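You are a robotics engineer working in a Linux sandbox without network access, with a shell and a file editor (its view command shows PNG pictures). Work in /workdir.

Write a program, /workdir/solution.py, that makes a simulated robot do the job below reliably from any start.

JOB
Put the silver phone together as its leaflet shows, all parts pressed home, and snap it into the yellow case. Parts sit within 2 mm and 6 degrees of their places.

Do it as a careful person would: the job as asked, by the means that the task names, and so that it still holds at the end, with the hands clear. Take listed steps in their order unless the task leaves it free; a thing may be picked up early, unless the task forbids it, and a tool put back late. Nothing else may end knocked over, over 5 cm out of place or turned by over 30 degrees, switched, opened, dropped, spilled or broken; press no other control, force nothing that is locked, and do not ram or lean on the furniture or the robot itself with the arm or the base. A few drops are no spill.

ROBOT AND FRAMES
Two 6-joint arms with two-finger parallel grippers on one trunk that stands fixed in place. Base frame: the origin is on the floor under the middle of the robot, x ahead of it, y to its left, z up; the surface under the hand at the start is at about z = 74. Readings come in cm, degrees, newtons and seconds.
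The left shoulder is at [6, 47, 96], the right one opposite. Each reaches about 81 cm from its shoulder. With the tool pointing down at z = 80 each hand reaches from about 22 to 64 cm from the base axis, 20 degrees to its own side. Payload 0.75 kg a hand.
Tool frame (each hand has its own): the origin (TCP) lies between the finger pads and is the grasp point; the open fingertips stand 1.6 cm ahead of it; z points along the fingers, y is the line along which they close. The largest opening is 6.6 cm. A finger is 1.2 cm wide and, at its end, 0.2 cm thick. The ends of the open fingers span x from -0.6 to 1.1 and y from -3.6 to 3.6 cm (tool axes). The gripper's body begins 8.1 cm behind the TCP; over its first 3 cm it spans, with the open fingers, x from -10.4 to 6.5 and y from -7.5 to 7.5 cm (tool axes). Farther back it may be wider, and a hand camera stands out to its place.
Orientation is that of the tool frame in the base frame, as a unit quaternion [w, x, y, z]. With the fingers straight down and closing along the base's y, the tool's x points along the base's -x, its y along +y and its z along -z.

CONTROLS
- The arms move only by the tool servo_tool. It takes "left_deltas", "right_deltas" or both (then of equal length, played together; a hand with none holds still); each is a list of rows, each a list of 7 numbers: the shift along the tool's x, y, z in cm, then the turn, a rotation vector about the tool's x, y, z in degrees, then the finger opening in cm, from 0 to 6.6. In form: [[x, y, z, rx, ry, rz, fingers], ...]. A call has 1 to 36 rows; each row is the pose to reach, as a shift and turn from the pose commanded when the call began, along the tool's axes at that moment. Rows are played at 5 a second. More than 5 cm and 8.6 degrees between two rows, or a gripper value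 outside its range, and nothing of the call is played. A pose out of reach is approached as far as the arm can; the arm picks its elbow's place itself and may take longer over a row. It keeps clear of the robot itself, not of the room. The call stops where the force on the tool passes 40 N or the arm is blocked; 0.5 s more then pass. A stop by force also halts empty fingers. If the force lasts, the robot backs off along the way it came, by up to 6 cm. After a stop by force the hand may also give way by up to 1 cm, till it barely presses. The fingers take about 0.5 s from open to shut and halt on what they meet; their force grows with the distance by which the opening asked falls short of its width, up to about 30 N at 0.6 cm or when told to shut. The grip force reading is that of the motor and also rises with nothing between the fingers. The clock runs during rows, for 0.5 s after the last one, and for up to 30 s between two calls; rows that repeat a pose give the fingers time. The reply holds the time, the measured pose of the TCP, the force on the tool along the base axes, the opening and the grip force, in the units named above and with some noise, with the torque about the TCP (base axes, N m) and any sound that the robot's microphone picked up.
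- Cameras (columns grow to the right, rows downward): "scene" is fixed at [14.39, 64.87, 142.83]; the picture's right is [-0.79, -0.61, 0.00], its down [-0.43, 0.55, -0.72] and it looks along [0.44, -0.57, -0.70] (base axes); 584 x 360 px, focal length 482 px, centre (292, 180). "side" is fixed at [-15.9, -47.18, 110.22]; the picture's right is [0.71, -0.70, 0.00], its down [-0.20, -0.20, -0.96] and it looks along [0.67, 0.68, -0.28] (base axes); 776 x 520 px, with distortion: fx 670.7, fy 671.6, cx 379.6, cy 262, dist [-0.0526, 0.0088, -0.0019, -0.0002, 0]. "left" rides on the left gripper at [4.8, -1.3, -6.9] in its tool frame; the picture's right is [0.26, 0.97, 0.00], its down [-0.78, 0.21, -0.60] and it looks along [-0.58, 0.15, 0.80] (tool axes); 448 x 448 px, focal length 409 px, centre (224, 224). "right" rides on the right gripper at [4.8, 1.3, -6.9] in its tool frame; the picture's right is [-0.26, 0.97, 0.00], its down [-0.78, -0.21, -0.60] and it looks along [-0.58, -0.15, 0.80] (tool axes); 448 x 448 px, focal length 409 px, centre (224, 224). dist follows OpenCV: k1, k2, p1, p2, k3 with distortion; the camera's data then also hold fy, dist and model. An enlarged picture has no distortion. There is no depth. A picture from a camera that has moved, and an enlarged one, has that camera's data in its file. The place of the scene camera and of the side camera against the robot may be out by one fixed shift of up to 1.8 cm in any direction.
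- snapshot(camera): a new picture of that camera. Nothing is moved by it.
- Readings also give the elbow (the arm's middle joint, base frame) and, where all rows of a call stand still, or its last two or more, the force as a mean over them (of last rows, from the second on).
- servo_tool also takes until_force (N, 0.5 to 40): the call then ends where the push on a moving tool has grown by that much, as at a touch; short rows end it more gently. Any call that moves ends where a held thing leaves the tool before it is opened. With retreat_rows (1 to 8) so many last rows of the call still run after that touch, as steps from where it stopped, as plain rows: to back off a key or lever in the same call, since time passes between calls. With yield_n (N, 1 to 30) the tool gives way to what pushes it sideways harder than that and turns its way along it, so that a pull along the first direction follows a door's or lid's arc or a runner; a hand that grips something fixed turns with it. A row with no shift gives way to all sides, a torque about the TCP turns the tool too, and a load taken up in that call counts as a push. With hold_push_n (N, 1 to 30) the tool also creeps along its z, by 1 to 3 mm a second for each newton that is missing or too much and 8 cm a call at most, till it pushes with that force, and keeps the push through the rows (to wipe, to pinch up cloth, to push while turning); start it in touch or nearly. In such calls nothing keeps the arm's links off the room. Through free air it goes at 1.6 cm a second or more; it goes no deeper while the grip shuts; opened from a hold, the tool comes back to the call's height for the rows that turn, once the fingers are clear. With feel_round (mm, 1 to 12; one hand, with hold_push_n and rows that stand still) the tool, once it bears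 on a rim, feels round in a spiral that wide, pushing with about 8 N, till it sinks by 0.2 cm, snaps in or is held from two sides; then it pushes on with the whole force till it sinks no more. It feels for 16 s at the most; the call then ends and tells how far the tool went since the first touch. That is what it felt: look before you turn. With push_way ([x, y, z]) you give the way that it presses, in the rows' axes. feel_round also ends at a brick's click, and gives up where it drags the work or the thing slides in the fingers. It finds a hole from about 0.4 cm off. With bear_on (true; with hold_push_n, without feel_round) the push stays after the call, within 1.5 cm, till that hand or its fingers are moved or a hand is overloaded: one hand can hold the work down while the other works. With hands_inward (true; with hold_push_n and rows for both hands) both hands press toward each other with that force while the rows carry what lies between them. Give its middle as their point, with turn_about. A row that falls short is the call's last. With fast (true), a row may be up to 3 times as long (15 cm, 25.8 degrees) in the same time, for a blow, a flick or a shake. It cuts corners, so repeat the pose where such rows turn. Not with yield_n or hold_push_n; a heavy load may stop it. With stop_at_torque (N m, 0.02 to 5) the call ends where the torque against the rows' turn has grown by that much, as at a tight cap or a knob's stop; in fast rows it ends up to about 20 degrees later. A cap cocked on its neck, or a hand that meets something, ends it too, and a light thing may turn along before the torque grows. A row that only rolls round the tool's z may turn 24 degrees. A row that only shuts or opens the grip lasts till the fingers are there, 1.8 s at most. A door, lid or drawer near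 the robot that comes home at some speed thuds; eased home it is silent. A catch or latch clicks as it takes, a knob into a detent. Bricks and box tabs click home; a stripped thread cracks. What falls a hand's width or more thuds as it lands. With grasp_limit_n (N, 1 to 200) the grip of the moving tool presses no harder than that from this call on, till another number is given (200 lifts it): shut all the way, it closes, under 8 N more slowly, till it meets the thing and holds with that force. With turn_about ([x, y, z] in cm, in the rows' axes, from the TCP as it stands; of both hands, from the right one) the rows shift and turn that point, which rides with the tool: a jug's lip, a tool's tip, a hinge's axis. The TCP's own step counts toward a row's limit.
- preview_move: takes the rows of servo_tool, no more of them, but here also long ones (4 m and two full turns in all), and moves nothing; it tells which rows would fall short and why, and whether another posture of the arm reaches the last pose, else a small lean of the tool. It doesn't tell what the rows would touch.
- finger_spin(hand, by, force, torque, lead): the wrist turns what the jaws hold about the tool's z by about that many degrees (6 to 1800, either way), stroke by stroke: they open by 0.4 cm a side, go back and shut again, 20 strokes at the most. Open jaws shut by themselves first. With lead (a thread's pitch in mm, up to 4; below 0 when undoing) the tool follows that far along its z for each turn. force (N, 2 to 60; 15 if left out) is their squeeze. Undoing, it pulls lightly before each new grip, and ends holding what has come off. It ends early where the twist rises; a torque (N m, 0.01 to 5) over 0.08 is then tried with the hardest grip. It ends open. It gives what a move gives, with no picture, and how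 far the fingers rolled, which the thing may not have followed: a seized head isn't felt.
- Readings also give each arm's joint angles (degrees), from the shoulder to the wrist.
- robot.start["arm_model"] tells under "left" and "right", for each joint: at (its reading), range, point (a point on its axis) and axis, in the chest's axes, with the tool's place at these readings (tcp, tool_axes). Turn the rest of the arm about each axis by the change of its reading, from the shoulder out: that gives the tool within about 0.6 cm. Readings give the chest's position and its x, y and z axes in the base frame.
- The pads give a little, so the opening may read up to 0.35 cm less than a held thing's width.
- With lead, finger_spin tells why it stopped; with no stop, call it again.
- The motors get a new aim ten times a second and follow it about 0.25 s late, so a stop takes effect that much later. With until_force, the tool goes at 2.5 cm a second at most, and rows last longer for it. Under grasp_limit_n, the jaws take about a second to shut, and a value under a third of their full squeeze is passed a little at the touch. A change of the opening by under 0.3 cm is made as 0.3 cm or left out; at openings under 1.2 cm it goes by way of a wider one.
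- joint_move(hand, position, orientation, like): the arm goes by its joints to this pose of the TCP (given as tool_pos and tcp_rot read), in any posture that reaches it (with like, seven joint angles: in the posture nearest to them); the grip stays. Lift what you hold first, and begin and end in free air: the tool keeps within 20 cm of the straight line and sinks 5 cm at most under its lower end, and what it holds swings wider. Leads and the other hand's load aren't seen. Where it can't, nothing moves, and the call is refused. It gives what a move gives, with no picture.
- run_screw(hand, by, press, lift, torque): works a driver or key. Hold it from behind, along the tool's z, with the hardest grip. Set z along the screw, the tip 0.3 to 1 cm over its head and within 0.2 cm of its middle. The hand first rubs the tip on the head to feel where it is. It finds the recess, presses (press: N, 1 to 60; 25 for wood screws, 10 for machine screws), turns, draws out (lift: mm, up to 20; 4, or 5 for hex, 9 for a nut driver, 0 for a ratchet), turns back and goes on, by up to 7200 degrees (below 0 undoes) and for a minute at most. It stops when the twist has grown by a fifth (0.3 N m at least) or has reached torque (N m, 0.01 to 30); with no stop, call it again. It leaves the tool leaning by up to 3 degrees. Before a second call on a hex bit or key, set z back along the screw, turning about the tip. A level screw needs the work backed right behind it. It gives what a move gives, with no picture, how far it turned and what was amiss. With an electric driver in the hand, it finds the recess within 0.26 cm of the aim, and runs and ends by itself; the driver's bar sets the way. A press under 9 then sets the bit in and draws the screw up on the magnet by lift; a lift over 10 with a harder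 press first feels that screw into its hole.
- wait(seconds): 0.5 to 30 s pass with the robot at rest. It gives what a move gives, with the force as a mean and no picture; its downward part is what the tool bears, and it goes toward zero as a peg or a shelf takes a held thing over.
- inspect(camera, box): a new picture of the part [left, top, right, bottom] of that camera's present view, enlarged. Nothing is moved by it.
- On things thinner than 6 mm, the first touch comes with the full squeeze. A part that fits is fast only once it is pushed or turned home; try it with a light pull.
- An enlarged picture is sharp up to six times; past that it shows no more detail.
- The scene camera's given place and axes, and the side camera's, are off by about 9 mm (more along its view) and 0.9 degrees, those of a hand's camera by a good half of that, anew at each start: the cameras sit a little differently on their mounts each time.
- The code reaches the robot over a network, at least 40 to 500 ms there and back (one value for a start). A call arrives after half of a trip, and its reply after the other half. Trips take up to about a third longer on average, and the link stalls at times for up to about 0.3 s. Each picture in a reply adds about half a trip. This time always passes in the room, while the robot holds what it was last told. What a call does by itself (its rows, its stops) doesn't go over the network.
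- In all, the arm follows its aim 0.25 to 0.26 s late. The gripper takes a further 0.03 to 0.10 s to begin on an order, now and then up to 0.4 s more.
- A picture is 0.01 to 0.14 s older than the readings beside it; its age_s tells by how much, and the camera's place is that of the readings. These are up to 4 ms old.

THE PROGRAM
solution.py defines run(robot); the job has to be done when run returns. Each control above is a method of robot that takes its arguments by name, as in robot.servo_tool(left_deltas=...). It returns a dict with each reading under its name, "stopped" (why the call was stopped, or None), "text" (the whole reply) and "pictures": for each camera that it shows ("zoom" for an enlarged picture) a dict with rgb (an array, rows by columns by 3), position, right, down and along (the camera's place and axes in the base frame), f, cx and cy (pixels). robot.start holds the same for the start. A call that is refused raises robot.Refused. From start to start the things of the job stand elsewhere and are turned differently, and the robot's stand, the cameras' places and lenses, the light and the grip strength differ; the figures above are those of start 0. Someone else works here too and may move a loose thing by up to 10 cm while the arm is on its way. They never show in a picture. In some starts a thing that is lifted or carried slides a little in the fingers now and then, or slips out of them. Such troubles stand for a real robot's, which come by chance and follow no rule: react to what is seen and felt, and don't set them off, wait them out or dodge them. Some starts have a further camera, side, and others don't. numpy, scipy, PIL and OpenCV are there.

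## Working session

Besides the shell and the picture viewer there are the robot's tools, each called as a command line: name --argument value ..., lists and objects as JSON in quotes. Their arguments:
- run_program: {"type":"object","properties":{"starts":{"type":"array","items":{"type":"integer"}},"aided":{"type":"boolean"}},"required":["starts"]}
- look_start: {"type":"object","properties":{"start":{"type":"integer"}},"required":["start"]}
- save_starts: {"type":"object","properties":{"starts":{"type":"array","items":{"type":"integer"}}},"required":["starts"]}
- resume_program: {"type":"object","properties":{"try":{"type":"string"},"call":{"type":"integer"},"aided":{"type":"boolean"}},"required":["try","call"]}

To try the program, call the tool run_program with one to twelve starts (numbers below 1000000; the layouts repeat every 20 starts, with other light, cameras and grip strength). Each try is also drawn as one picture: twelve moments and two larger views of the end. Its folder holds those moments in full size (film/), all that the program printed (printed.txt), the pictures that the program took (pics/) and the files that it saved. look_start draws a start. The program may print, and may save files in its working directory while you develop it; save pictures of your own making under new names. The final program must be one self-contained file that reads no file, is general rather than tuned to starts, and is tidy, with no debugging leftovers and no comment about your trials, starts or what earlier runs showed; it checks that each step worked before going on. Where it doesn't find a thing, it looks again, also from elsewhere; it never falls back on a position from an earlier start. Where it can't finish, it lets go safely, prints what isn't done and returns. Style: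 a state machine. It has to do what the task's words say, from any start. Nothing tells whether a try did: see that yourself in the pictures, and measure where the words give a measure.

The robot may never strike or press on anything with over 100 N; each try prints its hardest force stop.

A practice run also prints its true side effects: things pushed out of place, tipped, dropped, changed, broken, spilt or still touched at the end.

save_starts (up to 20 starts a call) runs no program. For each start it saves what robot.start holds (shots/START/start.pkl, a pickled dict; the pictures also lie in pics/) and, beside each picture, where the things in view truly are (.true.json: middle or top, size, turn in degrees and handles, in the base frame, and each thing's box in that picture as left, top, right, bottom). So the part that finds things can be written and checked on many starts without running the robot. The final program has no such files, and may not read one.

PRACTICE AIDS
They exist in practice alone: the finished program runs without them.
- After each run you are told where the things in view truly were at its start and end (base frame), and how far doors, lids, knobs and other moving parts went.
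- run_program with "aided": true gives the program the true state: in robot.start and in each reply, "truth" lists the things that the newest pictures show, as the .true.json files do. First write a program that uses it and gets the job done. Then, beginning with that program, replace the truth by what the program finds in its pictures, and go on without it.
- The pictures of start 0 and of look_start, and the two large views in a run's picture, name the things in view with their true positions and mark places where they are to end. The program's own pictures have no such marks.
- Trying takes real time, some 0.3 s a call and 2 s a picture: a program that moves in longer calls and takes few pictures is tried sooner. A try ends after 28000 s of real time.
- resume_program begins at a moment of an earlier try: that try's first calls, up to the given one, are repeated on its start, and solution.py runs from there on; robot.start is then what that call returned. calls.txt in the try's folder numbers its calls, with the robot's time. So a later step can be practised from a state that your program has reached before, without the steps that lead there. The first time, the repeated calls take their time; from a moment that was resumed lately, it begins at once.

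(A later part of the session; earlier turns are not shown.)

```bash
cd /workdir && wc -l src/*.py && cat src/a_geom.py src/b_vision.py src/c_fingers.py
```

```text
   70 src/a_geom.py
  262 src/b_vision.py
   61 src/c_fingers.py
  166 src/d_things.py
  221 src/e_arm.py
   61 src/f_map.py
   44 src/g_find.py
  228 src/h_bench.py
  157 src/i_plan.py
  225 src/j_job.py
 1495 total
import copy
import itertools
import math
from dataclasses import dataclass, replace

import cv2
import numpy as np
from scipy.optimize import least_squares
from scipy.spatial.transform import Rotation


# ---------------------------------------------------------------- rigid motions (cm, degrees)

def pose(position=(0, 0, 0), turn=None):
    T = np.eye(4)
    T[:3, 3] = position
    if turn is not None:
        T[:3, :3] = turn
    return T


def inv(T):
    return pose(-T[:3, :3].T @ T[:3, 3], T[:3, :3].T)


def rot(vector):
    return cv2.Rodrigues(np.radians(np.asarray(vector, float)))[0]


def rotvec(R):
    return Rotation.from_matrix(R[:3, :3]).as_rotvec(degrees=True)


def flat(x, y, z, yaw):
    return pose((x, y, z), rot([0, 0, yaw]))


def yaw_of(T):
    return math.degrees(math.atan2(T[1, 0] - T[0, 1], T[0, 0] + T[1, 1]))


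def tilt_of(T):
    return math.degrees(math.acos(np.clip(T[2, 2], -1, 1)))


def wrap(angle):
    return (angle + 180) % 360 - 180


def carry(T, points):
    return np.asarray(points, float) @ T[:3, :3].T + T[:3, 3]


def nudge(T, step):
    """T shifted and turned along its own axes."""
    return T @ pose(step[:3], rot(step[3:]))


def between(A, B):
    """The shift and turn, along A's axes, that lead from A to B."""
    D = inv(A) @ B
    return np.r_[D[:3, 3], rotvec(D)]


def raised(T, height):
    return pose((0, 0, height)) @ T


def norm(v):
    return float(np.linalg.norm(v))


# ---------------------------------------------------------------- outlines in pictures

# How the inside of an outline differs in colour from what lies round it.
CONTRAST = {
    "any": (0, 0, 0), "light": (.33, .33, .33), "dark": (-.33, -.33, -.33), "yellow": (.4, .4, -.8),
    "red": (.8, -.4, -.4), "warm": (.7, 0, -.7), "green": (-.9, 1.2, -.3), "blue": (-.7, 0, .7),
}
KEYS = list(CONTRAST)
WEIGHTS = np.array(list(CONTRAST.values()), np.float32)


def box(x, y, sx, sy, r=0.0):
    """Corners, anticlockwise, of a rectangle with rounded corners."""
    points = []
    for k, (a, b) in enumerate([(1, 1), (-1, 1), (-1, -1), (1, -1)]):
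        for t in np.radians(90 * k + (np.linspace(0, 90, 7) if r > 0.3 else np.array([0, 90] if r else [0]))):
            points.append((x + a * (sx / 2 - r) + r * math.cos(t), y + b * (sy / 2 - r) + r * math.sin(t)))
    return np.array(points)


def disc(x, y, r):
    t = np.linspace(0, 2 * math.pi, 16, endpoint=False)
    return np.c_[x + r * np.cos(t), y + r * np.sin(t)]


@dataclass
class Outline:
    """A closed edge at height z. A wall below it ends at 'foot'; seen from its open side, the edge shows there."""
    corners: np.ndarray
    z: float
    contrast: str
    foot: float = None
    hollow: bool = False
    tag: str = ""
    weight: float = 1.0


class Shape:
    """Points along a thing's outlines, and the blocks (low and high corner) of it that can hide them."""

    def __init__(self, outlines, spacing, blocks=(), counts=None):
        rows, self.tags, self.counts = [], [], []
        for o in outlines:
            for a, b in zip(o.corners, np.roll(o.corners, -1, axis=0)):
                length = norm(b - a)
                n = counts[len(self.counts)] if counts else int(length / spacing + 0.5) * (length > 0.17)
                self.counts.append(n)
                for k in range(n):
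                    along = (b - a) / length
                    p = (a + b) / 2 + along * (k - (n - 1) / 2) * (length - min(0.1, length / 2)) / n
                    rows.append([*p, o.z, o.z if o.foot is None else o.foot, along[1], -along[0],
                                 -1 if o.hollow else 1, KEYS.index(o.contrast), o.weight])
                    self.tags.append(o.tag)
        rows = np.array(rows)
        self.top, self.foot, self.side = rows[:, :3], rows[:, 3], rows[:, 6]
        self.out = np.c_[rows[:, 4:6], np.zeros(len(rows))]
        self.along = np.cross([0, 0, 1], self.out)
        self.key, self.weight = rows[:, 7].astype(int), rows[:, 8]
        self.tags = np.array(self.tags)
        self.blocks = np.array(blocks, float).reshape(-1, 2, 3)

    def seen_from(self, eye):
        """The edge points as they show from this place, and which of them are in plain view."""
        points = self.top.copy()
        facing = self.side * np.einsum("ij,ij->i", eye - points, self.out) > 0
        points[facing, 2] = self.foot[facing]
        return points, ~hidden(points, eye, self.blocks)


def hidden(points, eye, blocks):
    ray = eye - points
    ray[np.abs(ray) < 1e-9] = 1e-9
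    gone = np.zeros(len(points), bool)
    for low, high in blocks:
        a, b = (low + 0.01 - points) / ray, (high - 0.01 - points) / ray
        gone |= np.maximum(np.minimum(a, b).max(1), 0) < np.maximum(a, b).min(1)
    return gone


class Picture:
    """A picture, the pixels that show the room rather than the hand, and its camera's given pose."""

    def __init__(self, data):
        self.rgb = np.asarray(data["rgb"], np.float32)
        self.f, self.centre = data["f"], np.array([data["cx"], data["cy"]]) - 0.5
        axes = np.array([data["right"], data["down"], data["along"]]).T
        self.given = pose(data["position"], Rotation.from_matrix(axes).as_matrix())
        self.clear = np.ones(self.rgb.shape[:2], np.uint8)
        self.blurs = {}

    def project(self, points):
        return self.f * points[..., :2] / np.maximum(points[..., 2:], 0.3) + self.centre

    def blurred(self, level):
        if level not in self.blurs:
            self.blurs[level] = cv2.GaussianBlur(self.rgb, (0, 0), 0.6 * 2 ** level)
        return self.blurs[level]

    def shows(self, pixels, margin=2):
        h, w = self.clear.shape
        u, v = np.round(pixels).astype(int).T
        inside = (u >= margin) & (u < w - margin) & (v >= margin) & (v < h - margin)
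        return inside & (self.clear[v.clip(0, h - 1), u.clip(0, w - 1)] > 0)

    def cover(self, points, grow=0):
        """Marks the hull of these points (camera axes) as hidden."""
        hull = cv2.convexHull(np.round(self.project(points)).clip(-2e4, 2e4).astype(np.int32))
        cv2.fillConvexPoly(self.clear, hull, 0)
        if grow:
            cv2.polylines(self.clear, [hull], True, 0, int(2 * grow))


def find_edges(picture, points, along, out, key, reach):
    """Looks across each edge (camera axes), up to 'reach' cm or 2 px to both sides.

    Gives the pixels found, the directions across, the contrast there and the reach in pixels."""
    pixels = picture.project(points)
    way = picture.project(points + 0.01 * along) - pixels
    way /= np.linalg.norm(way, axis=1, keepdims=True) + 1e-12
    across = np.c_[way[:, 1], -way[:, 0]]
    across *= np.sign(np.einsum("ij,ij->i", across, picture.project(points + 0.01 * out) - pixels) + 1e-12)[:, None]
    span = max(2.0, reach * picture.f / np.median(points[:, 2]))
    level = max(0, round(math.log2(span / 5)))
    step = 0.5 * 2 ** level
    n = int(span / step) + 1
    offsets = np.arange(-n - 2, n + 3) * step
    profile = 0
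    for side in (-2, 0, 2):
        grid = (pixels + side * step * way)[:, None] + offsets[None, :, None] * across[:, None]
        profile = profile + cv2.remap(picture.blurred(level), grid.astype(np.float32), None, cv2.INTER_CUBIC,
                                      borderMode=cv2.BORDER_REPLICATE) / 3
    change = (profile[:, :-2] - profile[:, 2:]) * 2.5
    response = np.where((key == 0)[:, None], np.linalg.norm(change, axis=2) * 0.577,
                        np.einsum("ijk,ik->ij", change, WEIGHTS[key]))
    left, mid, right = response[:, :-2], response[:, 1:-1], response[:, 2:]
    peaks = np.where((mid > left) & (mid >= right) & (mid > 0), mid, 0)
    best = np.argmax(np.sqrt(peaks) * np.exp(-0.7 * (offsets[2:-2] / span) ** 2), axis=1)
    i = np.arange(len(points))
    a, b, c = left[i, best], mid[i, best], right[i, best]
    shift = offsets[2:-2][best] + step * np.clip(0.5 * (c - a) / np.maximum(2 * b - a - c, 1e-6), -0.5, 0.5)
    return pixels + shift[:, None] * across, across, peaks[i, best], span


@dataclass
class Fit:
    T: np.ndarray       # the thing in the camera's axes
    score: float        # share of the edges in view that were found where they belong
    seen: float         # share of the edges that are in view
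    info: np.ndarray    # inverse covariance of a nudge of T, from the pictures alone
    pull: np.ndarray    # that matrix times the nudge that the pictures alone would ask for
    found: np.ndarray   # for each edge point: 1 found, 0 missing, nan out of view

    @property
    def merit(self):
        return self.score * min(1.0, 0.4 + self.seen)


def edges_of(pictures, shape, T, reach, use=None):
    """For each picture: the shape's points in view, where their edges were found, and how sure that is."""
    points, visible = shape.seen_from(inv(T)[:3, 3])
    if use is not None:
        visible = visible & use
    inside = carry(T, points)
    for picture in pictures:
        i = np.flatnonzero(visible & picture.shows(picture.project(inside)) & (inside[:, 2] > 2))
        if len(i):
            pixels, across, contrast, span = find_edges(picture, inside[i], shape.along[i] @ T[:3, :3].T,
                                                        shape.out[i] @ T[:3, :3].T, shape.key[i], reach)
            sure = np.clip((contrast - 4) / 12, 0, 1) * picture.shows(pixels)
            yield picture, i, points[i], pixels, across, sure, span


def fit(pictures, shape, guess, spread, reaches=(0.3, 0.15, 0.07, 0.03, 0.015), use=None, start=None):
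    """Lays the shape over pictures taken from one place. 'spread' tells how far the guess may be out."""
    T = (guess if start is None else start).copy()
    prior = np.diag(1 / np.square(spread))
    found = np.full(len(shape.top), np.nan)
    for reach in reaches:
        views = list(edges_of(pictures, shape, T, reach, use))
        for round_ in range(5):
            info, pull = np.zeros((6, 6)), np.zeros(6)
            found[:] = np.nan
            for picture, i, points, pixels, across, sure, span in views:
                inside = carry(T, points)
                miss = np.einsum("ij,ij->i", pixels - picture.project(inside), across)
                slope = np.c_[across, -np.einsum("ij,ij->i", across, inside[:, :2]) / inside[:, 2]]
                slope = slope * (picture.f / inside[:, 2:]) @ T[:3, :3]
                J = np.c_[slope, np.radians(np.cross(points, slope))]
                scale = max(0.35, span * (0.5, 0.35, 0.25, 0.18, 0.18)[round_])
                w = shape.weight[i] * sure / (1 + (miss / scale) ** 2) ** 2 / (1.5 * scale) ** 2
                info += J.T @ (w[:, None] * J)
                pull += J.T @ (w * miss)
                near = np.abs(miss) < np.maximum(0.9, 0.02 * picture.f / inside[:, 2])
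                found[i] = np.fmax(found[i], near * sure)
            step = np.linalg.solve(info + prior, pull + prior @ between(T, guess))
            T, pull = nudge(T, step), pull - info @ step
    shown = ~np.isnan(found)
    score = np.average(found[shown], weights=shape.weight[shown]) if shown.any() else 0.0
    return Fit(T, float(score), float(shape.weight[shown].sum() / shape.weight.sum()), info, pull, found)


def from_above(picture, plane, half, cell):
    """The picture as a map of the x-y plane of 'plane' (camera axes), and which cells of it are in view."""
    n = 2 * int(half / cell) + 1
    K = np.array([[picture.f, 0, picture.centre[0]], [0, picture.f, picture.centre[1]], [0, 0, 1]])
    H = K @ plane[:3, [0, 1, 3]] @ np.array([[cell, 0, -(n // 2) * cell], [0, cell, -(n // 2) * cell], [0, 0, 1]])
    level = max(0, round(math.log2(0.7 * cell * picture.f / max(plane[2, 3], 8))))
    flags = cv2.INTER_LINEAR | cv2.WARP_INVERSE_MAP
    view = cv2.warpPerspective(picture.blurred(level), H, (n, n), flags=flags, borderMode=cv2.BORDER_REPLICATE)
    clear = cv2.warpPerspective(picture.clear * 255, H, (n, n), flags=flags) > 250
    v, u = np.mgrid[:n, :n]
    return view, clear & (H[2, 0] * u + H[2, 1] * v + H[2, 2] > 2)


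def search(picture, shape, plane, half, yaws, cell, count=3, use=None):
    """Poses on 'plane' (camera axes), within 'half' cm of its origin, at which the shape's edges match best."""
    eye = inv(plane)[:3, 3]
    level = float(np.median(shape.top[:, 2]))
    pad = int((np.linalg.norm(shape.top[:, :2], axis=1).max() + 1) / cell) + 2
    n = 2 * int(half / cell) + 1
    view, clear = from_above(picture, plane @ pose((0, 0, level)), (n // 2 + pad + 0.5) * cell, cell)
    clear = cv2.erode(clear.astype(np.uint8), np.ones((3, 3), np.uint8))
    gx, gy = cv2.Sobel(view, cv2.CV_32F, 1, 0) / 4, cv2.Sobel(view, cv2.CV_32F, 0, 1) / 4
    maps = {}

    def response(key, sector):
        sector %= 12 if key == 0 else 24
        if (key, sector) not in maps:
            c, s = math.cos(sector * math.pi / 12), math.sin(sector * math.pi / 12)
            if key == 0:
                size = np.sqrt((gx * gx + gy * gy).mean(2))
                part = np.sqrt(np.square(c * gx + s * gy).mean(2))
            else:
                x, y = gx @ WEIGHTS[key], gy @ WEIGHTS[key]
                size, part = np.hypot(x, y), np.maximum(-(c * x + s * y), 0)
            match = ((part / (size + 1e-3)) ** 8 * size / (size + 12) * clear).astype(np.float32)
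            maps[key, sector] = 0.5 * (match + cv2.dilate(match, np.ones((3, 3), np.uint8))) + 0.15 * (1 - clear)
        return maps[key, sector]

    best, best_yaw = np.zeros((n, n), np.float32), np.zeros((n, n), np.float32)
    for yaw in yaws:
        turn = flat(0, 0, 0, yaw)
        points, visible = shape.seen_from(carry(inv(turn), eye))
        i = np.flatnonzero(visible if use is None else visible & use)
        i = i[np.linspace(0, len(i) - 1, min(len(i), 130)).astype(int)]
        points, out = carry(turn, points[i]), shape.out[i] @ turn[:3, :3].T
        spots = points[:, :2] + (points[:, :2] - eye[:2]) * (points[:, 2:] - level) / (eye[2] - points[:, 2:])
        spots = np.round(spots / cell).astype(int).clip(-pad, pad) + pad
        sectors = np.round(np.arctan2(out[:, 1], out[:, 0]) * 12 / math.pi).astype(int)
        total = np.zeros((n, n), np.float32)
        for (u, v), key, sector, w in zip(spots, shape.key[i], sectors, shape.weight[i] / shape.weight[i].sum()):
            total += np.float32(w) * response(key, sector)[v:v + n, u:u + n]
        best_yaw[total > best] = yaw
        best = np.maximum(best, total)
    results = []
    for _ in range(count):
        v, u = np.unravel_index(np.argmax(best), best.shape)
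        results.append((float(best[v, u]), plane @ flat((u - n // 2) * cell, (v - n // 2) * cell, 0, best_yaw[v, u])))
        cv2.circle(best, (int(u), int(v)), max(2, pad // 5), 0, -1)
    return results


# ---------------------------------------------------------------- the fingers as the hand's camera sees them

TIP = pose((0.37, 0, 1.6))      # the hand's frame: the middle of the fingertips' ends, in the tool frame
TIP_HALF = 0.50                 # half a fingertip's width
TIP_THICK = 0.153
OUTER_EDGE = np.array([0.198, 0.4385, -1])      # ways in which a finger's long edges run back from its tip
FAR_EDGE = np.array([-0.344, 0.092, -1])


def finger_corners(opening):
    """Outer, inner and far corner of the tip of the finger on the +y side (hand axes)."""
    y = opening / 2
    return np.array([[TIP_HALF, y + TIP_THICK, 0.02], [TIP_HALF, y, 0], [-TIP_HALF, y, 0]])


class FingerEdges:
    """The edges of both open fingers, made to be fitted like a Shape."""

    def __init__(self, opening):
        outer, inner, far = finger_corners(opening)
        rows = []
        for a, b, out, n in [(outer, inner, (0, 0, 1), 3), (inner, far, (0, -1, 0.5), 10),
                             (outer, outer + 2.2 * OUTER_EDGE, (0, 1, 0), 20), (far, far + 2.2 * FAR_EDGE, (0, -1, 0), 20)]:
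            for t in np.linspace(0.3, 0.7, n) if n == 3 else np.linspace(0.08, 0.92, n):
                rows += [np.array([a + t * (b - a), (b - a) / norm(b - a), out]) * (1, side, 1) for side in (1, -1)]
        self.top, self.along, self.out = np.array(rows).transpose(1, 0, 2)
        self.key, self.weight = np.full(len(rows), KEYS.index("dark")), np.ones(len(rows))

    def seen_from(self, eye):
        inner_face = self.out[:, 1] * self.top[:, 1] < 0
        return self.top, ~inner_face | ((self.top[:, 1] - eye[1]) * np.sign(self.top[:, 1]) > 0.5)


def find_mount(picture, opening, given):
    """Where the hand's camera truly sits in the hand's frame, judged by the open fingers in its picture."""
    edges = FingerEdges(opening)
    points, out = carry(inv(given), edges.top), edges.out @ given[:3, :3]
    light = cv2.GaussianBlur(picture.rgb.max(2), (0, 0), 1.5)
    lateral = np.arange(-2.4, 2.41, 0.1)
    shifts = np.array(np.meshgrid(lateral, lateral, np.arange(-3.3, 3.31, 0.3))).reshape(3, -1).T
    score = np.zeros(len(shifts))
    for point, way in zip(points, out):
        pixels = [picture.project(point + shifts + side * way).astype(np.float32)[None] for side in (0.12, -0.12)]
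        a, b = [np.hstack([cv2.remap(light, part, None, cv2.INTER_LINEAR, borderValue=-1e4)
                           for part in np.array_split(p, 4, axis=1)])[0] for p in pixels]
        score += np.where((a >= 0) & (b >= 0), np.clip((a - b) / (np.abs(a + b) + 20), -0.3, 0.3), 0.05)
    guess = pose(shifts[np.argmax(score)]) @ inv(given)
    return fit([picture], edges, guess, (1, 1, 1, 0.7, 0.7, 0.7), (0.25, 0.15, 0.08, 0.04, 0.02))


def cover_fingers(picture, mount, opening):
    outer, inner, far = finger_corners(opening)
    y = opening / 2
    wedge = [outer, inner, far, outer + 5.3 * OUTER_EDGE, (1.6, y + 0.3, -5.3), far + 5.3 * FAR_EDGE]
    knuckle = [(x, y + dy, z) for x, dy, z in [(1.85, 0.45, -5.6), (1.6, 2.7, -5.1), (1.9, 0.45, -7.3), (1.9, 2.9, -7.3),
                                               (-2.4, 0.4, -5.3), (-2.6, 0.4, -7.5), (-2.6, 2.9, -7.5)]]
    for part in (wedge, knuckle):
        for side in (1, -1):
            picture.cover(carry(inv(mount), np.array(part) * (1, side, 1)), 2.5 + picture.f / 400)
```

```bash
cd /workdir && cat src/d_things.py src/e_arm.py
```

```text
# ---------------------------------------------------------------- the things of the job
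# Each thing's origin is the middle of its underside. Once put together, all have their axes alike.

TABLE = 74.0
BOARD_TOP, RISER_TOP = 0.47, 1.3            # parts lie ready on foam risers, which stand on two boards
FLOOR, RIB, RIM = 0.107, 0.337, 0.626       # heights within the frame
CASE_FLOOR, CASE_WALL = 0.15, 0.86
DOWN = pose(turn=np.diag([-1.0, 1, -1]))    # a hand that points down
OPEN = 6.6

POCKETS = {
    "camera": (-5.151, 1.252, 1.768, 2.271), "earpiece": (-5.150, -1.248, 1.467, 2.170),
    "logic": (-2.901, 0, 2.267, 5.069), "battery": (1.293, 0, 5.762, 5.068), "speaker": (5.191, 1.530, 1.667, 1.708),
    "charger": (5.189, -0.231, 1.664, 1.526), "motor": (5.190, -1.761, 1.664, 1.224),
}


@dataclass
class Grasp:
    hand: np.ndarray        # in the thing's axes
    width: float
    opening: float          # of the jaws on their way down
    lean: float
    cost: float


def grasps(size, turns, depths, shifts=(0,), wall=None):
    """Ways to take a thing between the fingertips: across its whole width, or by one wall that thick."""
    for turn, depth, shift, lean in itertools.product(turns, depths, shifts, (0, 12, -12, 24, -24, 35, -35)):
        width = size[1 if turn % 180 == 0 else 0]
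        for side in (0,) if wall is None else (-1, 1):
            place = (shift, side * (width - (wall or 0)) / 2, depth + 0.3 * abs(math.sin(math.radians(lean))))
            hand = flat(0, 0, 0, turn) @ pose(place, rot([0, lean, 0])) @ DOWN
            cost = 0.06 * abs(lean) + 0.25 * abs(shift) + 1.5 * depths.index(depth)
            for room, extra in ((1.4, 0), (0.7, 0.4)):
                yield Grasp(hand, wall or width, min(OPEN, (wall or width) + room), lean, cost + extra)


def block(corners, low, high):
    return [[*corners.min(0), low], [*corners.max(0), high]]


def walls(sx, sy, thick, height):
    x, y = sx / 2, sy / 2
    return [[[-x, -y, 0], [x, thick - y, height]], [[-x, y - thick, 0], [x, y, height]],
            [[-x, -y, 0], [thick - x, y, height]], [[x - thick, -y, 0], [x, y, height]]]


class Thing:
    """How a thing looks (outlines, blocks), what room it takes (solids), how it is held and where it belongs."""

    def __init__(self, key, name, size, outlines, spacing, blocks=(), solids=None, turns=360):
        self.key, self.name, self.size, self.turns = key, name, np.array(size), turns
        self.outlines, self.blocks, self.spacing = outlines, list(blocks), spacing
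        self.shape = Shape(outlines, spacing, blocks)
        self.solids = solids or [block(box(0, 0, *size[:2]), 0, size[2])]
        self.grasps, self.squeeze = [], 10
        self.base, self.seat, self.drop = None, None, 0.0
        self.T, self.lost, self.level = None, True, False

    def belongs(self, base, place, drop):
        """Its seat in another thing, and the least height over that seat from which it is let go."""
        self.base, self.seat, self.drop = base, pose(place), drop

    def corners(self, grow=0.0):
        x, y, h = self.size[0] / 2 + grow, self.size[1] / 2 + grow, self.size[2]
        return np.array([(a, b, c) for c in (0, h) for a, b in [(x, y), (-x, y), (-x, -y), (x, -y)]])

    def footprint(self, grow=0.0, T=None):
        return carry(self.T if T is None else T, self.corners(grow)[:4])[:, :2].astype(np.float32)

    def outlines_beside(self, part):
        """Those that still show with this part in its seat."""
        return [o for o in self.outlines if o.tag != part.key and (part.key != "screen" or o.tag == "rim")]

    def take_in(self, part):
        """From now on the part is a piece of this thing."""
        x, y, z = part.seat[:3, 3]
        added = part.outlines if part.size.max() > 5.5 else part.outlines[1:]
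        self.outlines = self.outlines_beside(part) + [
            replace(o, corners=o.corners + (x, y), z=o.z + z, foot=o.foot and o.foot + z) for o in added]
        self.shape = Shape(self.outlines, self.spacing, self.blocks)
        self.solids = self.solids + list(np.array(part.solids) + (x, y, z))
        self.size[2] = max(self.size[2], z + part.size[2])


def make_board():
    return Thing("board", "parts board", (17, 17, BOARD_TOP), [Outline(box(0, 0, 17, 17, 0.4), BOARD_TOP, "light")], 0.4, turns=90)


def make_riser(size):
    """The foam under a part of this size."""
    sx, sy, height = size[0] - 0.5, size[1] - 0.5, RISER_TOP - BOARD_TOP
    return Thing("riser", "riser", (sx, sy, height), [Outline(box(0, 0, sx, sy), height, "red", 0)], 0.2, turns=180)


def make_case():
    outlines = [Outline(box(0, 0, 13.23, 6.41, 1.1), CASE_WALL, "yellow", 0.08),
                Outline(box(-5.147, 1.184, 1.757, 1.809, 0.1), CASE_FLOOR, "blue", 0, True, "frame")]
    solids = walls(13.3, 6.42, 0.22, CASE_WALL) + [block(box(0, 0, 13.3, 6.42), 0, CASE_FLOOR)]
    case = Thing("case", "yellow case", (13.3, 6.42, CASE_WALL), outlines, 0.2, walls(13.1, 6.3, 0.15, 0.8), solids)
    case.grasps = [*grasps(case.size, (0, 180), (0.4,), (0, -2, 2, -4, 4), 0.2), *grasps(case.size, (90, 270), (0.4,), wall=0.2)]
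    case.squeeze = 20
    return case


def make_frame(case):
    outlines = [Outline(box(*place), RIB, "light", FLOOR, True, key) for key, place in POCKETS.items()]
    outlines += [Outline(box(-2.901, 0, 1.206, 3.008), FLOOR, "warm", tag="logic"),
                 Outline(disc(-5.150, 1.252, 0.606), FLOOR, "dark", tag="camera"),
                 Outline(box(0, 0, 12.46, 5.56, 0.75), RIM, "dark", tag="screen"),
                 Outline(box(0, 0, 12.78, 5.885, 0.9), RIM, "warm", tag="rim", weight=0.5)]
    rim = walls(12.78, 5.885, 0.16, RIM)
    frame = Thing("frame", "phone", (12.78, 5.885, RIM), outlines, 0.15, rim, rim + [block(box(0, 0, 12.78, 5.885), 0, RIB)])
    frame.grasps, frame.squeeze = list(grasps(frame.size, (0, 180), (0.2,), (0, -1.2, 1.2, -2.4, 2.4))), 22
    frame.belongs(case, (0, 0, CASE_FLOOR), CASE_WALL - CASE_FLOOR + 0.03)
    return frame


def make_parts(frame):
    """The parts, in the leaflet's order."""
    def part(key, name, size, outlines, spacing=0.07, raised=(), turns=360, depths=(0.12,), shifts=(0,)):
        blocks = [block(outlines[k].corners, outlines[0].z, outlines[k].z) for k in raised]
        thing = Thing(key, name, size, outlines, spacing, blocks, turns=turns)
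        thing.grasps = list(grasps(size, (0, 180) if size[0] > OPEN else (0, 90, 180, 270), depths, shifts))
        if key in POCKETS:
            thing.belongs(frame, (*POCKETS[key][:2], FLOOR), RIB - FLOOR + 0.05)
        return thing

    thin = (-0.08, 0.0)
    logic = part("logic", "logic board", (2.2, 5.0, 0.29), [
        Outline(box(0, 0, 2.202, 5.004, 0.1), 0.087, "green", 0.05), Outline(box(0, 1.555, 1.815, 1.512), 0.284, "light"),
        Outline(box(-0.403, -0.095, 0.903, 1.295), 0.29, "dark", 0.087, tag="shield", weight=0.3),
        Outline(box(0.601, -0.097, 0.418, 1.315), 0.287, "warm", tag="shield"),
        Outline(box(0.101, -1.951, 1.324, 0.817), 0.278, "red")], 0.1, (1, 2, 3, 4), depths=thin)
    shield = part("shield", "shield lid", (1.9, 1.67, 0.11), [
        Outline(box(0, 0, 1.893, 1.668, 0.15), 0.106, "any", 0.05), Outline(box(-0.468, 0, 0.296, 0.9), 0.21, "yellow", 0.106),
        Outline(box(0.348, 0, 0.875, 0.89), 0.375, "any")], raised=(1, 2), depths=thin)
    earpiece = part("earpiece", "earpiece", (1.4, 2.1, 0.37), [
        Outline(box(0, 0, 1.404, 2.105, 0.1), 0.341, "dark", 0.05), Outline(box(0, 0, 0.614, 1.414), 0.376, "light"),
        Outline(box(0, 0, 0.305, 1.106), 0.376, "dark")], turns=180)
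    camera = part("camera", "camera module", (1.7, 2.2, 0.42), [
        Outline(box(0, 0, 1.694, 2.192, 0.1), 0.401, "any", 0.05), Outline(box(0.381, 0, 0.865, 0.905), 0.43, "warm"),
        Outline(box(0.6, 0, 0.302, 0.996), 0.431, "dark")])
    charger = part("charger", "charging board", (1.6, 1.46, 0.39), [
        Outline(box(0, 0, 1.605, 1.459, 0.1), 0.096, "blue", 0.05), Outline(box(-0.451, 0, 0.31, 0.92), 0.222, "yellow", 0.096),
        Outline(box(0.351, 0, 0.86, 0.893), 0.396, "warm")], raised=(1, 2), depths=thin)
    charger.solids = [block(box(0, 0, 1.6, 1.46), 0, 0.1), block(box(0.08, 0, 1.4, 0.92), 0, 0.39)]
    motor = part("motor", "vibration motor", (1.6, 1.165, 0.37), [
        Outline(box(0, 0, 1.603, 1.166, 0.1), 0.355, "warm", 0.05), Outline(box(0, 0, 1.018, 0.617), 0.376, "blue")], turns=180)
    speaker = part("speaker", "loudspeaker", (1.6, 1.64, 0.4), [
        Outline(box(0, 0, 1.601, 1.643, 0.1), 0.378, "dark", 0.05), Outline(disc(0, 0, 0.614), 0.411, "light"),
        Outline(disc(0, 0, 0.319)[::2], 0.411, "dark")], turns=180)
    battery = part("battery", "battery", (5.69, 4.99, 0.41), [
        Outline(box(0, 0, 5.69, 4.99, 0.12), 0.413, "red", 0.056), Outline(box(2.353, 0, 0.812, 4.804), 0.413, "green"),
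        Outline(box(2.405, -1.207, 0.379, 1.087), 0.413, "dark")], 0.15, depths=(0.12, 0.22), shifts=(0, -0.8, 0.8, -1.6, 1.6))
    screen = part("screen", "screen", (12.64, 5.744, 0.305), [
        Outline(box(0, 0, 12.64, 5.744, 0.8), 0.305, "any", 0.144),
        Outline(np.array([(-5.829, -1.158), (-5.829, -2.594), (-4.331, -2.594)]), 0.305, "yellow"),
        Outline(box(-6.003, 0, 0.213, 1.34, 0.08), 0.305, "light")], 0.15, depths=(0.03,), shifts=(0, -1.2, 1.2, -2.4, 2.4))
    shield.belongs(frame, (-2.9, -0.1, 0.39), 0.1)
    screen.belongs(frame, (0, 0, 0.48), RIM - 0.48 + 0.05)
    battery.squeeze = screen.squeeze = 16
    return [logic, shield, earpiece, camera, charger, motor, speaker, battery, screen]


# ---------------------------------------------------------------- an arm

JOINTS = [0, 1, 3, 4, 5, 6]     # waist, shoulder, elbow, forearm roll, wrist pitch and roll among the readings
STIFFNESS = np.array([430, 430, 520, 700, 700, 700])    # N cm for each degree that a joint is short of its aim
SAG = np.array([[0, -0.07, -0.22, 0, -0.03, 0], [0, -0.0284, 0, 0, 0, 0]])          # degrees by which a joint's aim must lead it
FRICTION = np.array([[0.15, 0.42, 0.42, 0.18, 0.29, 0.23], [0, 0.0153, 0, 0, 0, 0]])    # and more to move it; fixed and for each cm of reach
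NIMBLE = np.array([0.17, 0.15, 0.15, 0.35, 0.35, 1.5])      # how freely each joint is used for the last millimetres
URGE = np.array([1.0, 0.95, 0.8, 0.9, 0.8, 0.6])            # the share of its friction by which it is then led
SLIGHT = np.array([0.04, 0.07, 0.07, 0.08, 0.11, 0.12])     # and the step under which that share is less


class Trouble(Exception):
    """A step can't go on as planned."""


class Arm:
    """One arm. 'hand' is where the fingertips truly are: the readings, mended by what the camera has shown."""

    def __init__(self, robot, side):
        self.robot, self.side = robot, side
        start, model = robot.start, robot.start["arm_model"][side]
        chest = pose(start["chest position"], np.array(start["chest axes"]).T)
        axes = np.array(model["axis"])[JOINTS] @ chest[:3, :3].T
        self.axes = axes / np.linalg.norm(axes, axis=1, keepdims=True)
        self.pivots = carry(chest, np.array(model["point"])[JOINTS])
        self.shoulder = self.pivots[1]
        self.home, self.limits = np.array(model["at"])[JOINTS], np.array(model["range"])[JOINTS]
        self.home_tool = self.tool_of(start)
        self.errors = np.zeros(15)      # of the joints' zeros, of the fingertips' place on the wrist and of the shoulder's place
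        self.q = self.home
        self.read(start)
        self.aim, self.grip, self.parked = self.tool, OPEN, False
        self.berth = flat(26, math.copysign(34, self.shoulder[1]), 100, 0) @ DOWN       # where it waits
        self.load, self.held = None, None       # the thing between the fingers, and its pose in the hand's axes
        picture = Picture(start["pictures"][side])
        self.given_mount = inv(self.tool) @ picture.given
        self.lens = picture
        self.mount = inv(find_mount(picture, self.opening, inv(TIP) @ self.given_mount).T)

    # Readings and geometry.

    def tool_of(self, reply):
        w, x, y, z = reply[self.side + "_tcp_rot"]
        return pose(reply[self.side + "_tool_pos"], Rotation.from_quat([x, y, z, w]).as_matrix())

    def read(self, reply):
        self.tool, self.clock = self.tool_of(reply), reply["clock"]
        self.q = self.solve(self.tool, np.array(reply[self.side + "_joint angles"])[JOINTS])
        self.opening = reply[self.side + "_grip_width"]
        self.force = np.array(reply[self.side + "_wrist_force"])

    def chain(self, q):
        """The tool's pose at these joint angles, and its change with each of them."""
        T, axes, pivots = np.eye(4), [], []
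        for axis, pivot, angle in zip(self.axes, self.pivots, q - self.home):
            axes.append(T[:3, :3] @ axis)
            pivots.append(carry(T, pivot))
            R = rot(axis * angle)
            T = T @ pose(pivot - R @ pivot, R)
        T = T @ self.home_tool
        return T, np.c_[np.radians(np.cross(axes, T[:3, 3] - pivots)), axes].T

    def solve(self, tool, q):
        for _ in range(25):
            T, J = self.chain(q)
            miss = np.r_[tool[:3, 3] - T[:3, 3], rotvec(tool @ inv(T))]
            if norm(miss) < 1e-4:
                break
            step = np.linalg.solve(J.T @ J + 1e-6 * np.eye(6), J.T @ miss)
            q = q + step * min(1, 20 / np.abs(step).max())
        return q

    def hand_at(self, q, errors=None):
        errors = self.errors if errors is None else errors
        return pose(errors[12:]) @ nudge(self.chain(q + errors[:6])[0] @ TIP, errors[6:12])

    @property
    def hand(self):
        return self.hand_at(self.q)

    def levers(self, point):
        """How far this point, riding on the hand, moves for a degree of each joint."""
        tool, J = self.chain(self.q + self.errors[:6])
        return J[:3] + np.radians(np.cross(J[3:].T, point - self.errors[12:] - tool[:3, 3])).T

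    def stretch(self, hand):
        """How far the wrist is from the shoulder with the fingertips there."""
        return norm(carry(hand, (0, 0, -21.6)) - self.shoulder)

    def bearing(self, point):
        return math.degrees(math.atan2(point[1] - self.shoulder[1], point[0] - self.shoulder[0]))

    def angles_for(self, hand, spare=0.0):
        """The joint readings that put the fingertips there with so many degrees to spare, or None."""
        if self.stretch(hand) > 62:
            return None
        tool = pose(-self.errors[12:]) @ hand @ inv(nudge(TIP, self.errors[6:12]))
        q = np.array([self.home[0], 25, 85, 0, 70, self.home[5]])
        q[0] += wrap(self.bearing(carry(hand, (0, 0, -21.6))) - self.bearing(self.chain(q)[0][:3, 3])) * self.axes[0, 2]
        T, J = self.chain(q)
        q[5] += yaw_of(tool @ inv(T)) * np.sign(J[5, 5])
        q = self.solve(tool, q)
        if norm(between(self.chain(q)[0], tool)) > 0.01:
            return None
        q = wrap(q - self.errors[:6])
        room = np.minimum(q - self.limits[:, 0], self.limits[:, 1] - q).min()
        return q if room > 2 + spare / 2 and q[2] > 18 + spare and q[4] > 8 + spare / 2 else None

    # Moves.

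    def play(self, aims, grip=None, **options):
        """Sends the tool through these commanded poses. Gives the sounds that were heard."""
        self.grip = self.grip if grip is None else float(np.clip(grip, 0, OPEN))
        path, heard = [self.aim], []
        for aim in aims:
            last, step = path[-1], between(path[-1], aim)
            count = max(1, math.ceil(norm(step[:3]) / 4.7), math.ceil(norm(step[3:]) / 8.2))
            path += [nudge(last, step * k / count) for k in range(1, count + 1)]
        for first in range(1, len(path), 20):
            part = path[first:first + 20]
            rows = [[*map(float, between(self.aim, T)), self.grip] for T in part]
            reply = self.robot.servo_tool(**{self.side + "_deltas": rows}, **options)
            self.read(reply)
            self.aim = part[-1]
            heard += [line for line in reply["text"].splitlines() if line.startswith("heard")]
            if reply["stopped"] or "as far as the arm can" in reply["text"]:
                self.aim = self.tool
                raise Trouble(reply["stopped"] or "the " + self.side + " arm fell short")
        return " ".join(heard)

    def command(self, q, way=0):
        """The pose to command for these joint angles, with each joint led by that share of its friction."""
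        reach = (1, norm((carry(self.chain(q)[0], (0, 0, -20)) - self.shoulder)[:2]))
        return self.chain(q + reach @ SAG + way * (reach @ FRICTION))[0]

    def swing(self, hand):
        """Goes there by the joints, through free air. The commanded pose is known afterwards."""
        self.aim = self.command(self.angles_for(hand))
        x, y, z, w = Rotation.from_matrix(self.aim[:3, :3]).as_quat().tolist()
        self.read(self.robot.joint_move(hand=self.side, position=self.aim[:3, 3].tolist(), orientation=[w, x, y, z],
                                        like=self.robot.start[self.side + "_joint angles"]))

    def glide(self, hand, grip=None, stride=4.0):
        """Takes the fingertips there along a straight line, and leaves the joints at rest."""
        goal = self.angles_for(hand)
        if goal is None:
            raise Trouble("the " + self.side + " arm can't reach that far")
        start, (A, B) = self.q, (self.tool, self.chain(goal)[0])
        count = max(1, math.ceil(norm(B[:3, 3] - A[:3, 3]) / stride), math.ceil(np.abs(goal - start).max() / 7))
        path = [start]
        for t in np.arange(1, count + 1) / count:
            q = start + t * (goal - start)
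            straight = self.solve(pose(A[:3, 3] + t * (B[:3, 3] - A[:3, 3]), self.chain(q)[0][:3, :3]), q)
            path.append(straight if np.abs(straight - q).max() < 30 and straight[2] > 15 else q)
        ways = np.clip(np.diff(path, axis=0) / 0.1, -1, 1)
        aims = [self.command(q, way) for q, way in zip(path[1:], ways)]
        self.play(aims + [self.command(goal, 0.9 * ways[-1])] * (1 if stride < 2 else 2) + [self.command(goal)], grip)

    def ease(self, hand, across, upward, point=(0, 0, 0), turn=1.0, tries=20):
        """Eases a point of the hand to its place in this pose, to within so many cm and degrees.

        Gives how far it dipped below that place on the way, or infinity if it didn't get there."""
        trim, dip = np.zeros(6), 0.0
        for _ in range(tries):
            here = carry(self.hand, point)
            miss, twist = carry(hand, point) - here, rotvec(hand @ inv(self.hand))
            dip = max(dip, miss[2])
            if norm(miss[:2]) < across and abs(miss[2]) < upward and abs(twist[2]) < turn:
                return dip
            scale = np.array([0.05, 0.05, 0.05, 0.5, 0.5, 0.3])
            effects = np.r_[self.levers(here), self.chain(self.q)[1][3:]] / scale[:, None]
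            step = np.linalg.lstsq(np.r_[effects, np.diag(1 / NIMBLE)], np.r_[np.r_[miss, twist] / scale, np.zeros(6)], rcond=None)[0]
            goal, lead = self.q + step, URGE * np.clip(step / SLIGHT, -1, 1)
            # The arm ignores very small changes of its command, so the shoulder's aim is first moved within its friction.
            wake = np.r_[lead[0], lead[1] - math.copysign(0.35, lead[1]), lead[2:]]
            self.play([self.command(goal + trim, way) for way in (wake, lead, lead, 0)])
            trim = np.clip(trim + 0.6 * (goal - self.q), -1.5, 1.5)
        return math.inf

    def jaws(self, grip, **options):
        self.play([self.aim] * 2, grip, **options)

    def bear_down(self, hand, force):
        """Presses straight down at this pose, and eases off again. Gives the sounds that were heard."""
        q = self.angles_for(hand)
        lead = np.degrees(self.levers(hand[:3, 3]).T @ (0, 0, -force)) / STIFFNESS
        way = np.clip(lead / 0.4, -1, 1)
        ramp = [self.command(q + share * lead, way) for share in (0, 0.2, 0.4, 0.6, 0.8, 1, 1, 1)]
        heard = self.play(ramp)
        return heard + self.play([self.command(q + share * lead) for share in (0.6, 0.3, 0)])

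    # Pictures.

    def look(self, points=None):
        """A picture of the hand's camera, enlarged round these points (base frame) if any are given."""
        if points is None:
            picture = Picture(self.robot.snapshot(camera=self.side)["pictures"][self.side])
        else:
            size = len(self.lens.rgb)
            pixels = self.lens.project(carry(inv(self.hand @ self.mount), points)).clip(0, size)
            half = int(np.clip(np.ptp(pixels, axis=0).max() / 2 + 12, size / 12 + 1, size / 2))
            u, v = np.clip((pixels.min(0) + pixels.max(0)) / 2, half, size - half).astype(int).tolist()
            reply = self.robot.inspect(camera=self.side, box=[u - half, v - half, u + half, v + half])
            picture = Picture(reply["pictures"]["zoom"])
        return self.adopt(picture)

    def adopt(self, picture):
        picture.arm, picture.q = self, self.solve(picture.given @ inv(self.given_mount), self.q)
        cover_fingers(picture, self.mount, self.opening)
        return picture

    def viewpoint(self, point, distance, swing=0.0):
        """A pose of the hand from which its camera looks at this point, as nearly from above as the arm allows."""
        for lean in (14, 7, 0, -10, -20, -30):
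            hand = flat(0, 0, 0, self.bearing(point) + swing) @ pose(turn=rot([0, lean, 0])) @ DOWN
            hand[:3, 3] = point - carry(hand @ self.mount, (0, 0, distance))
            if self.angles_for(hand, 10) is not None:
                return hand
        return None
```

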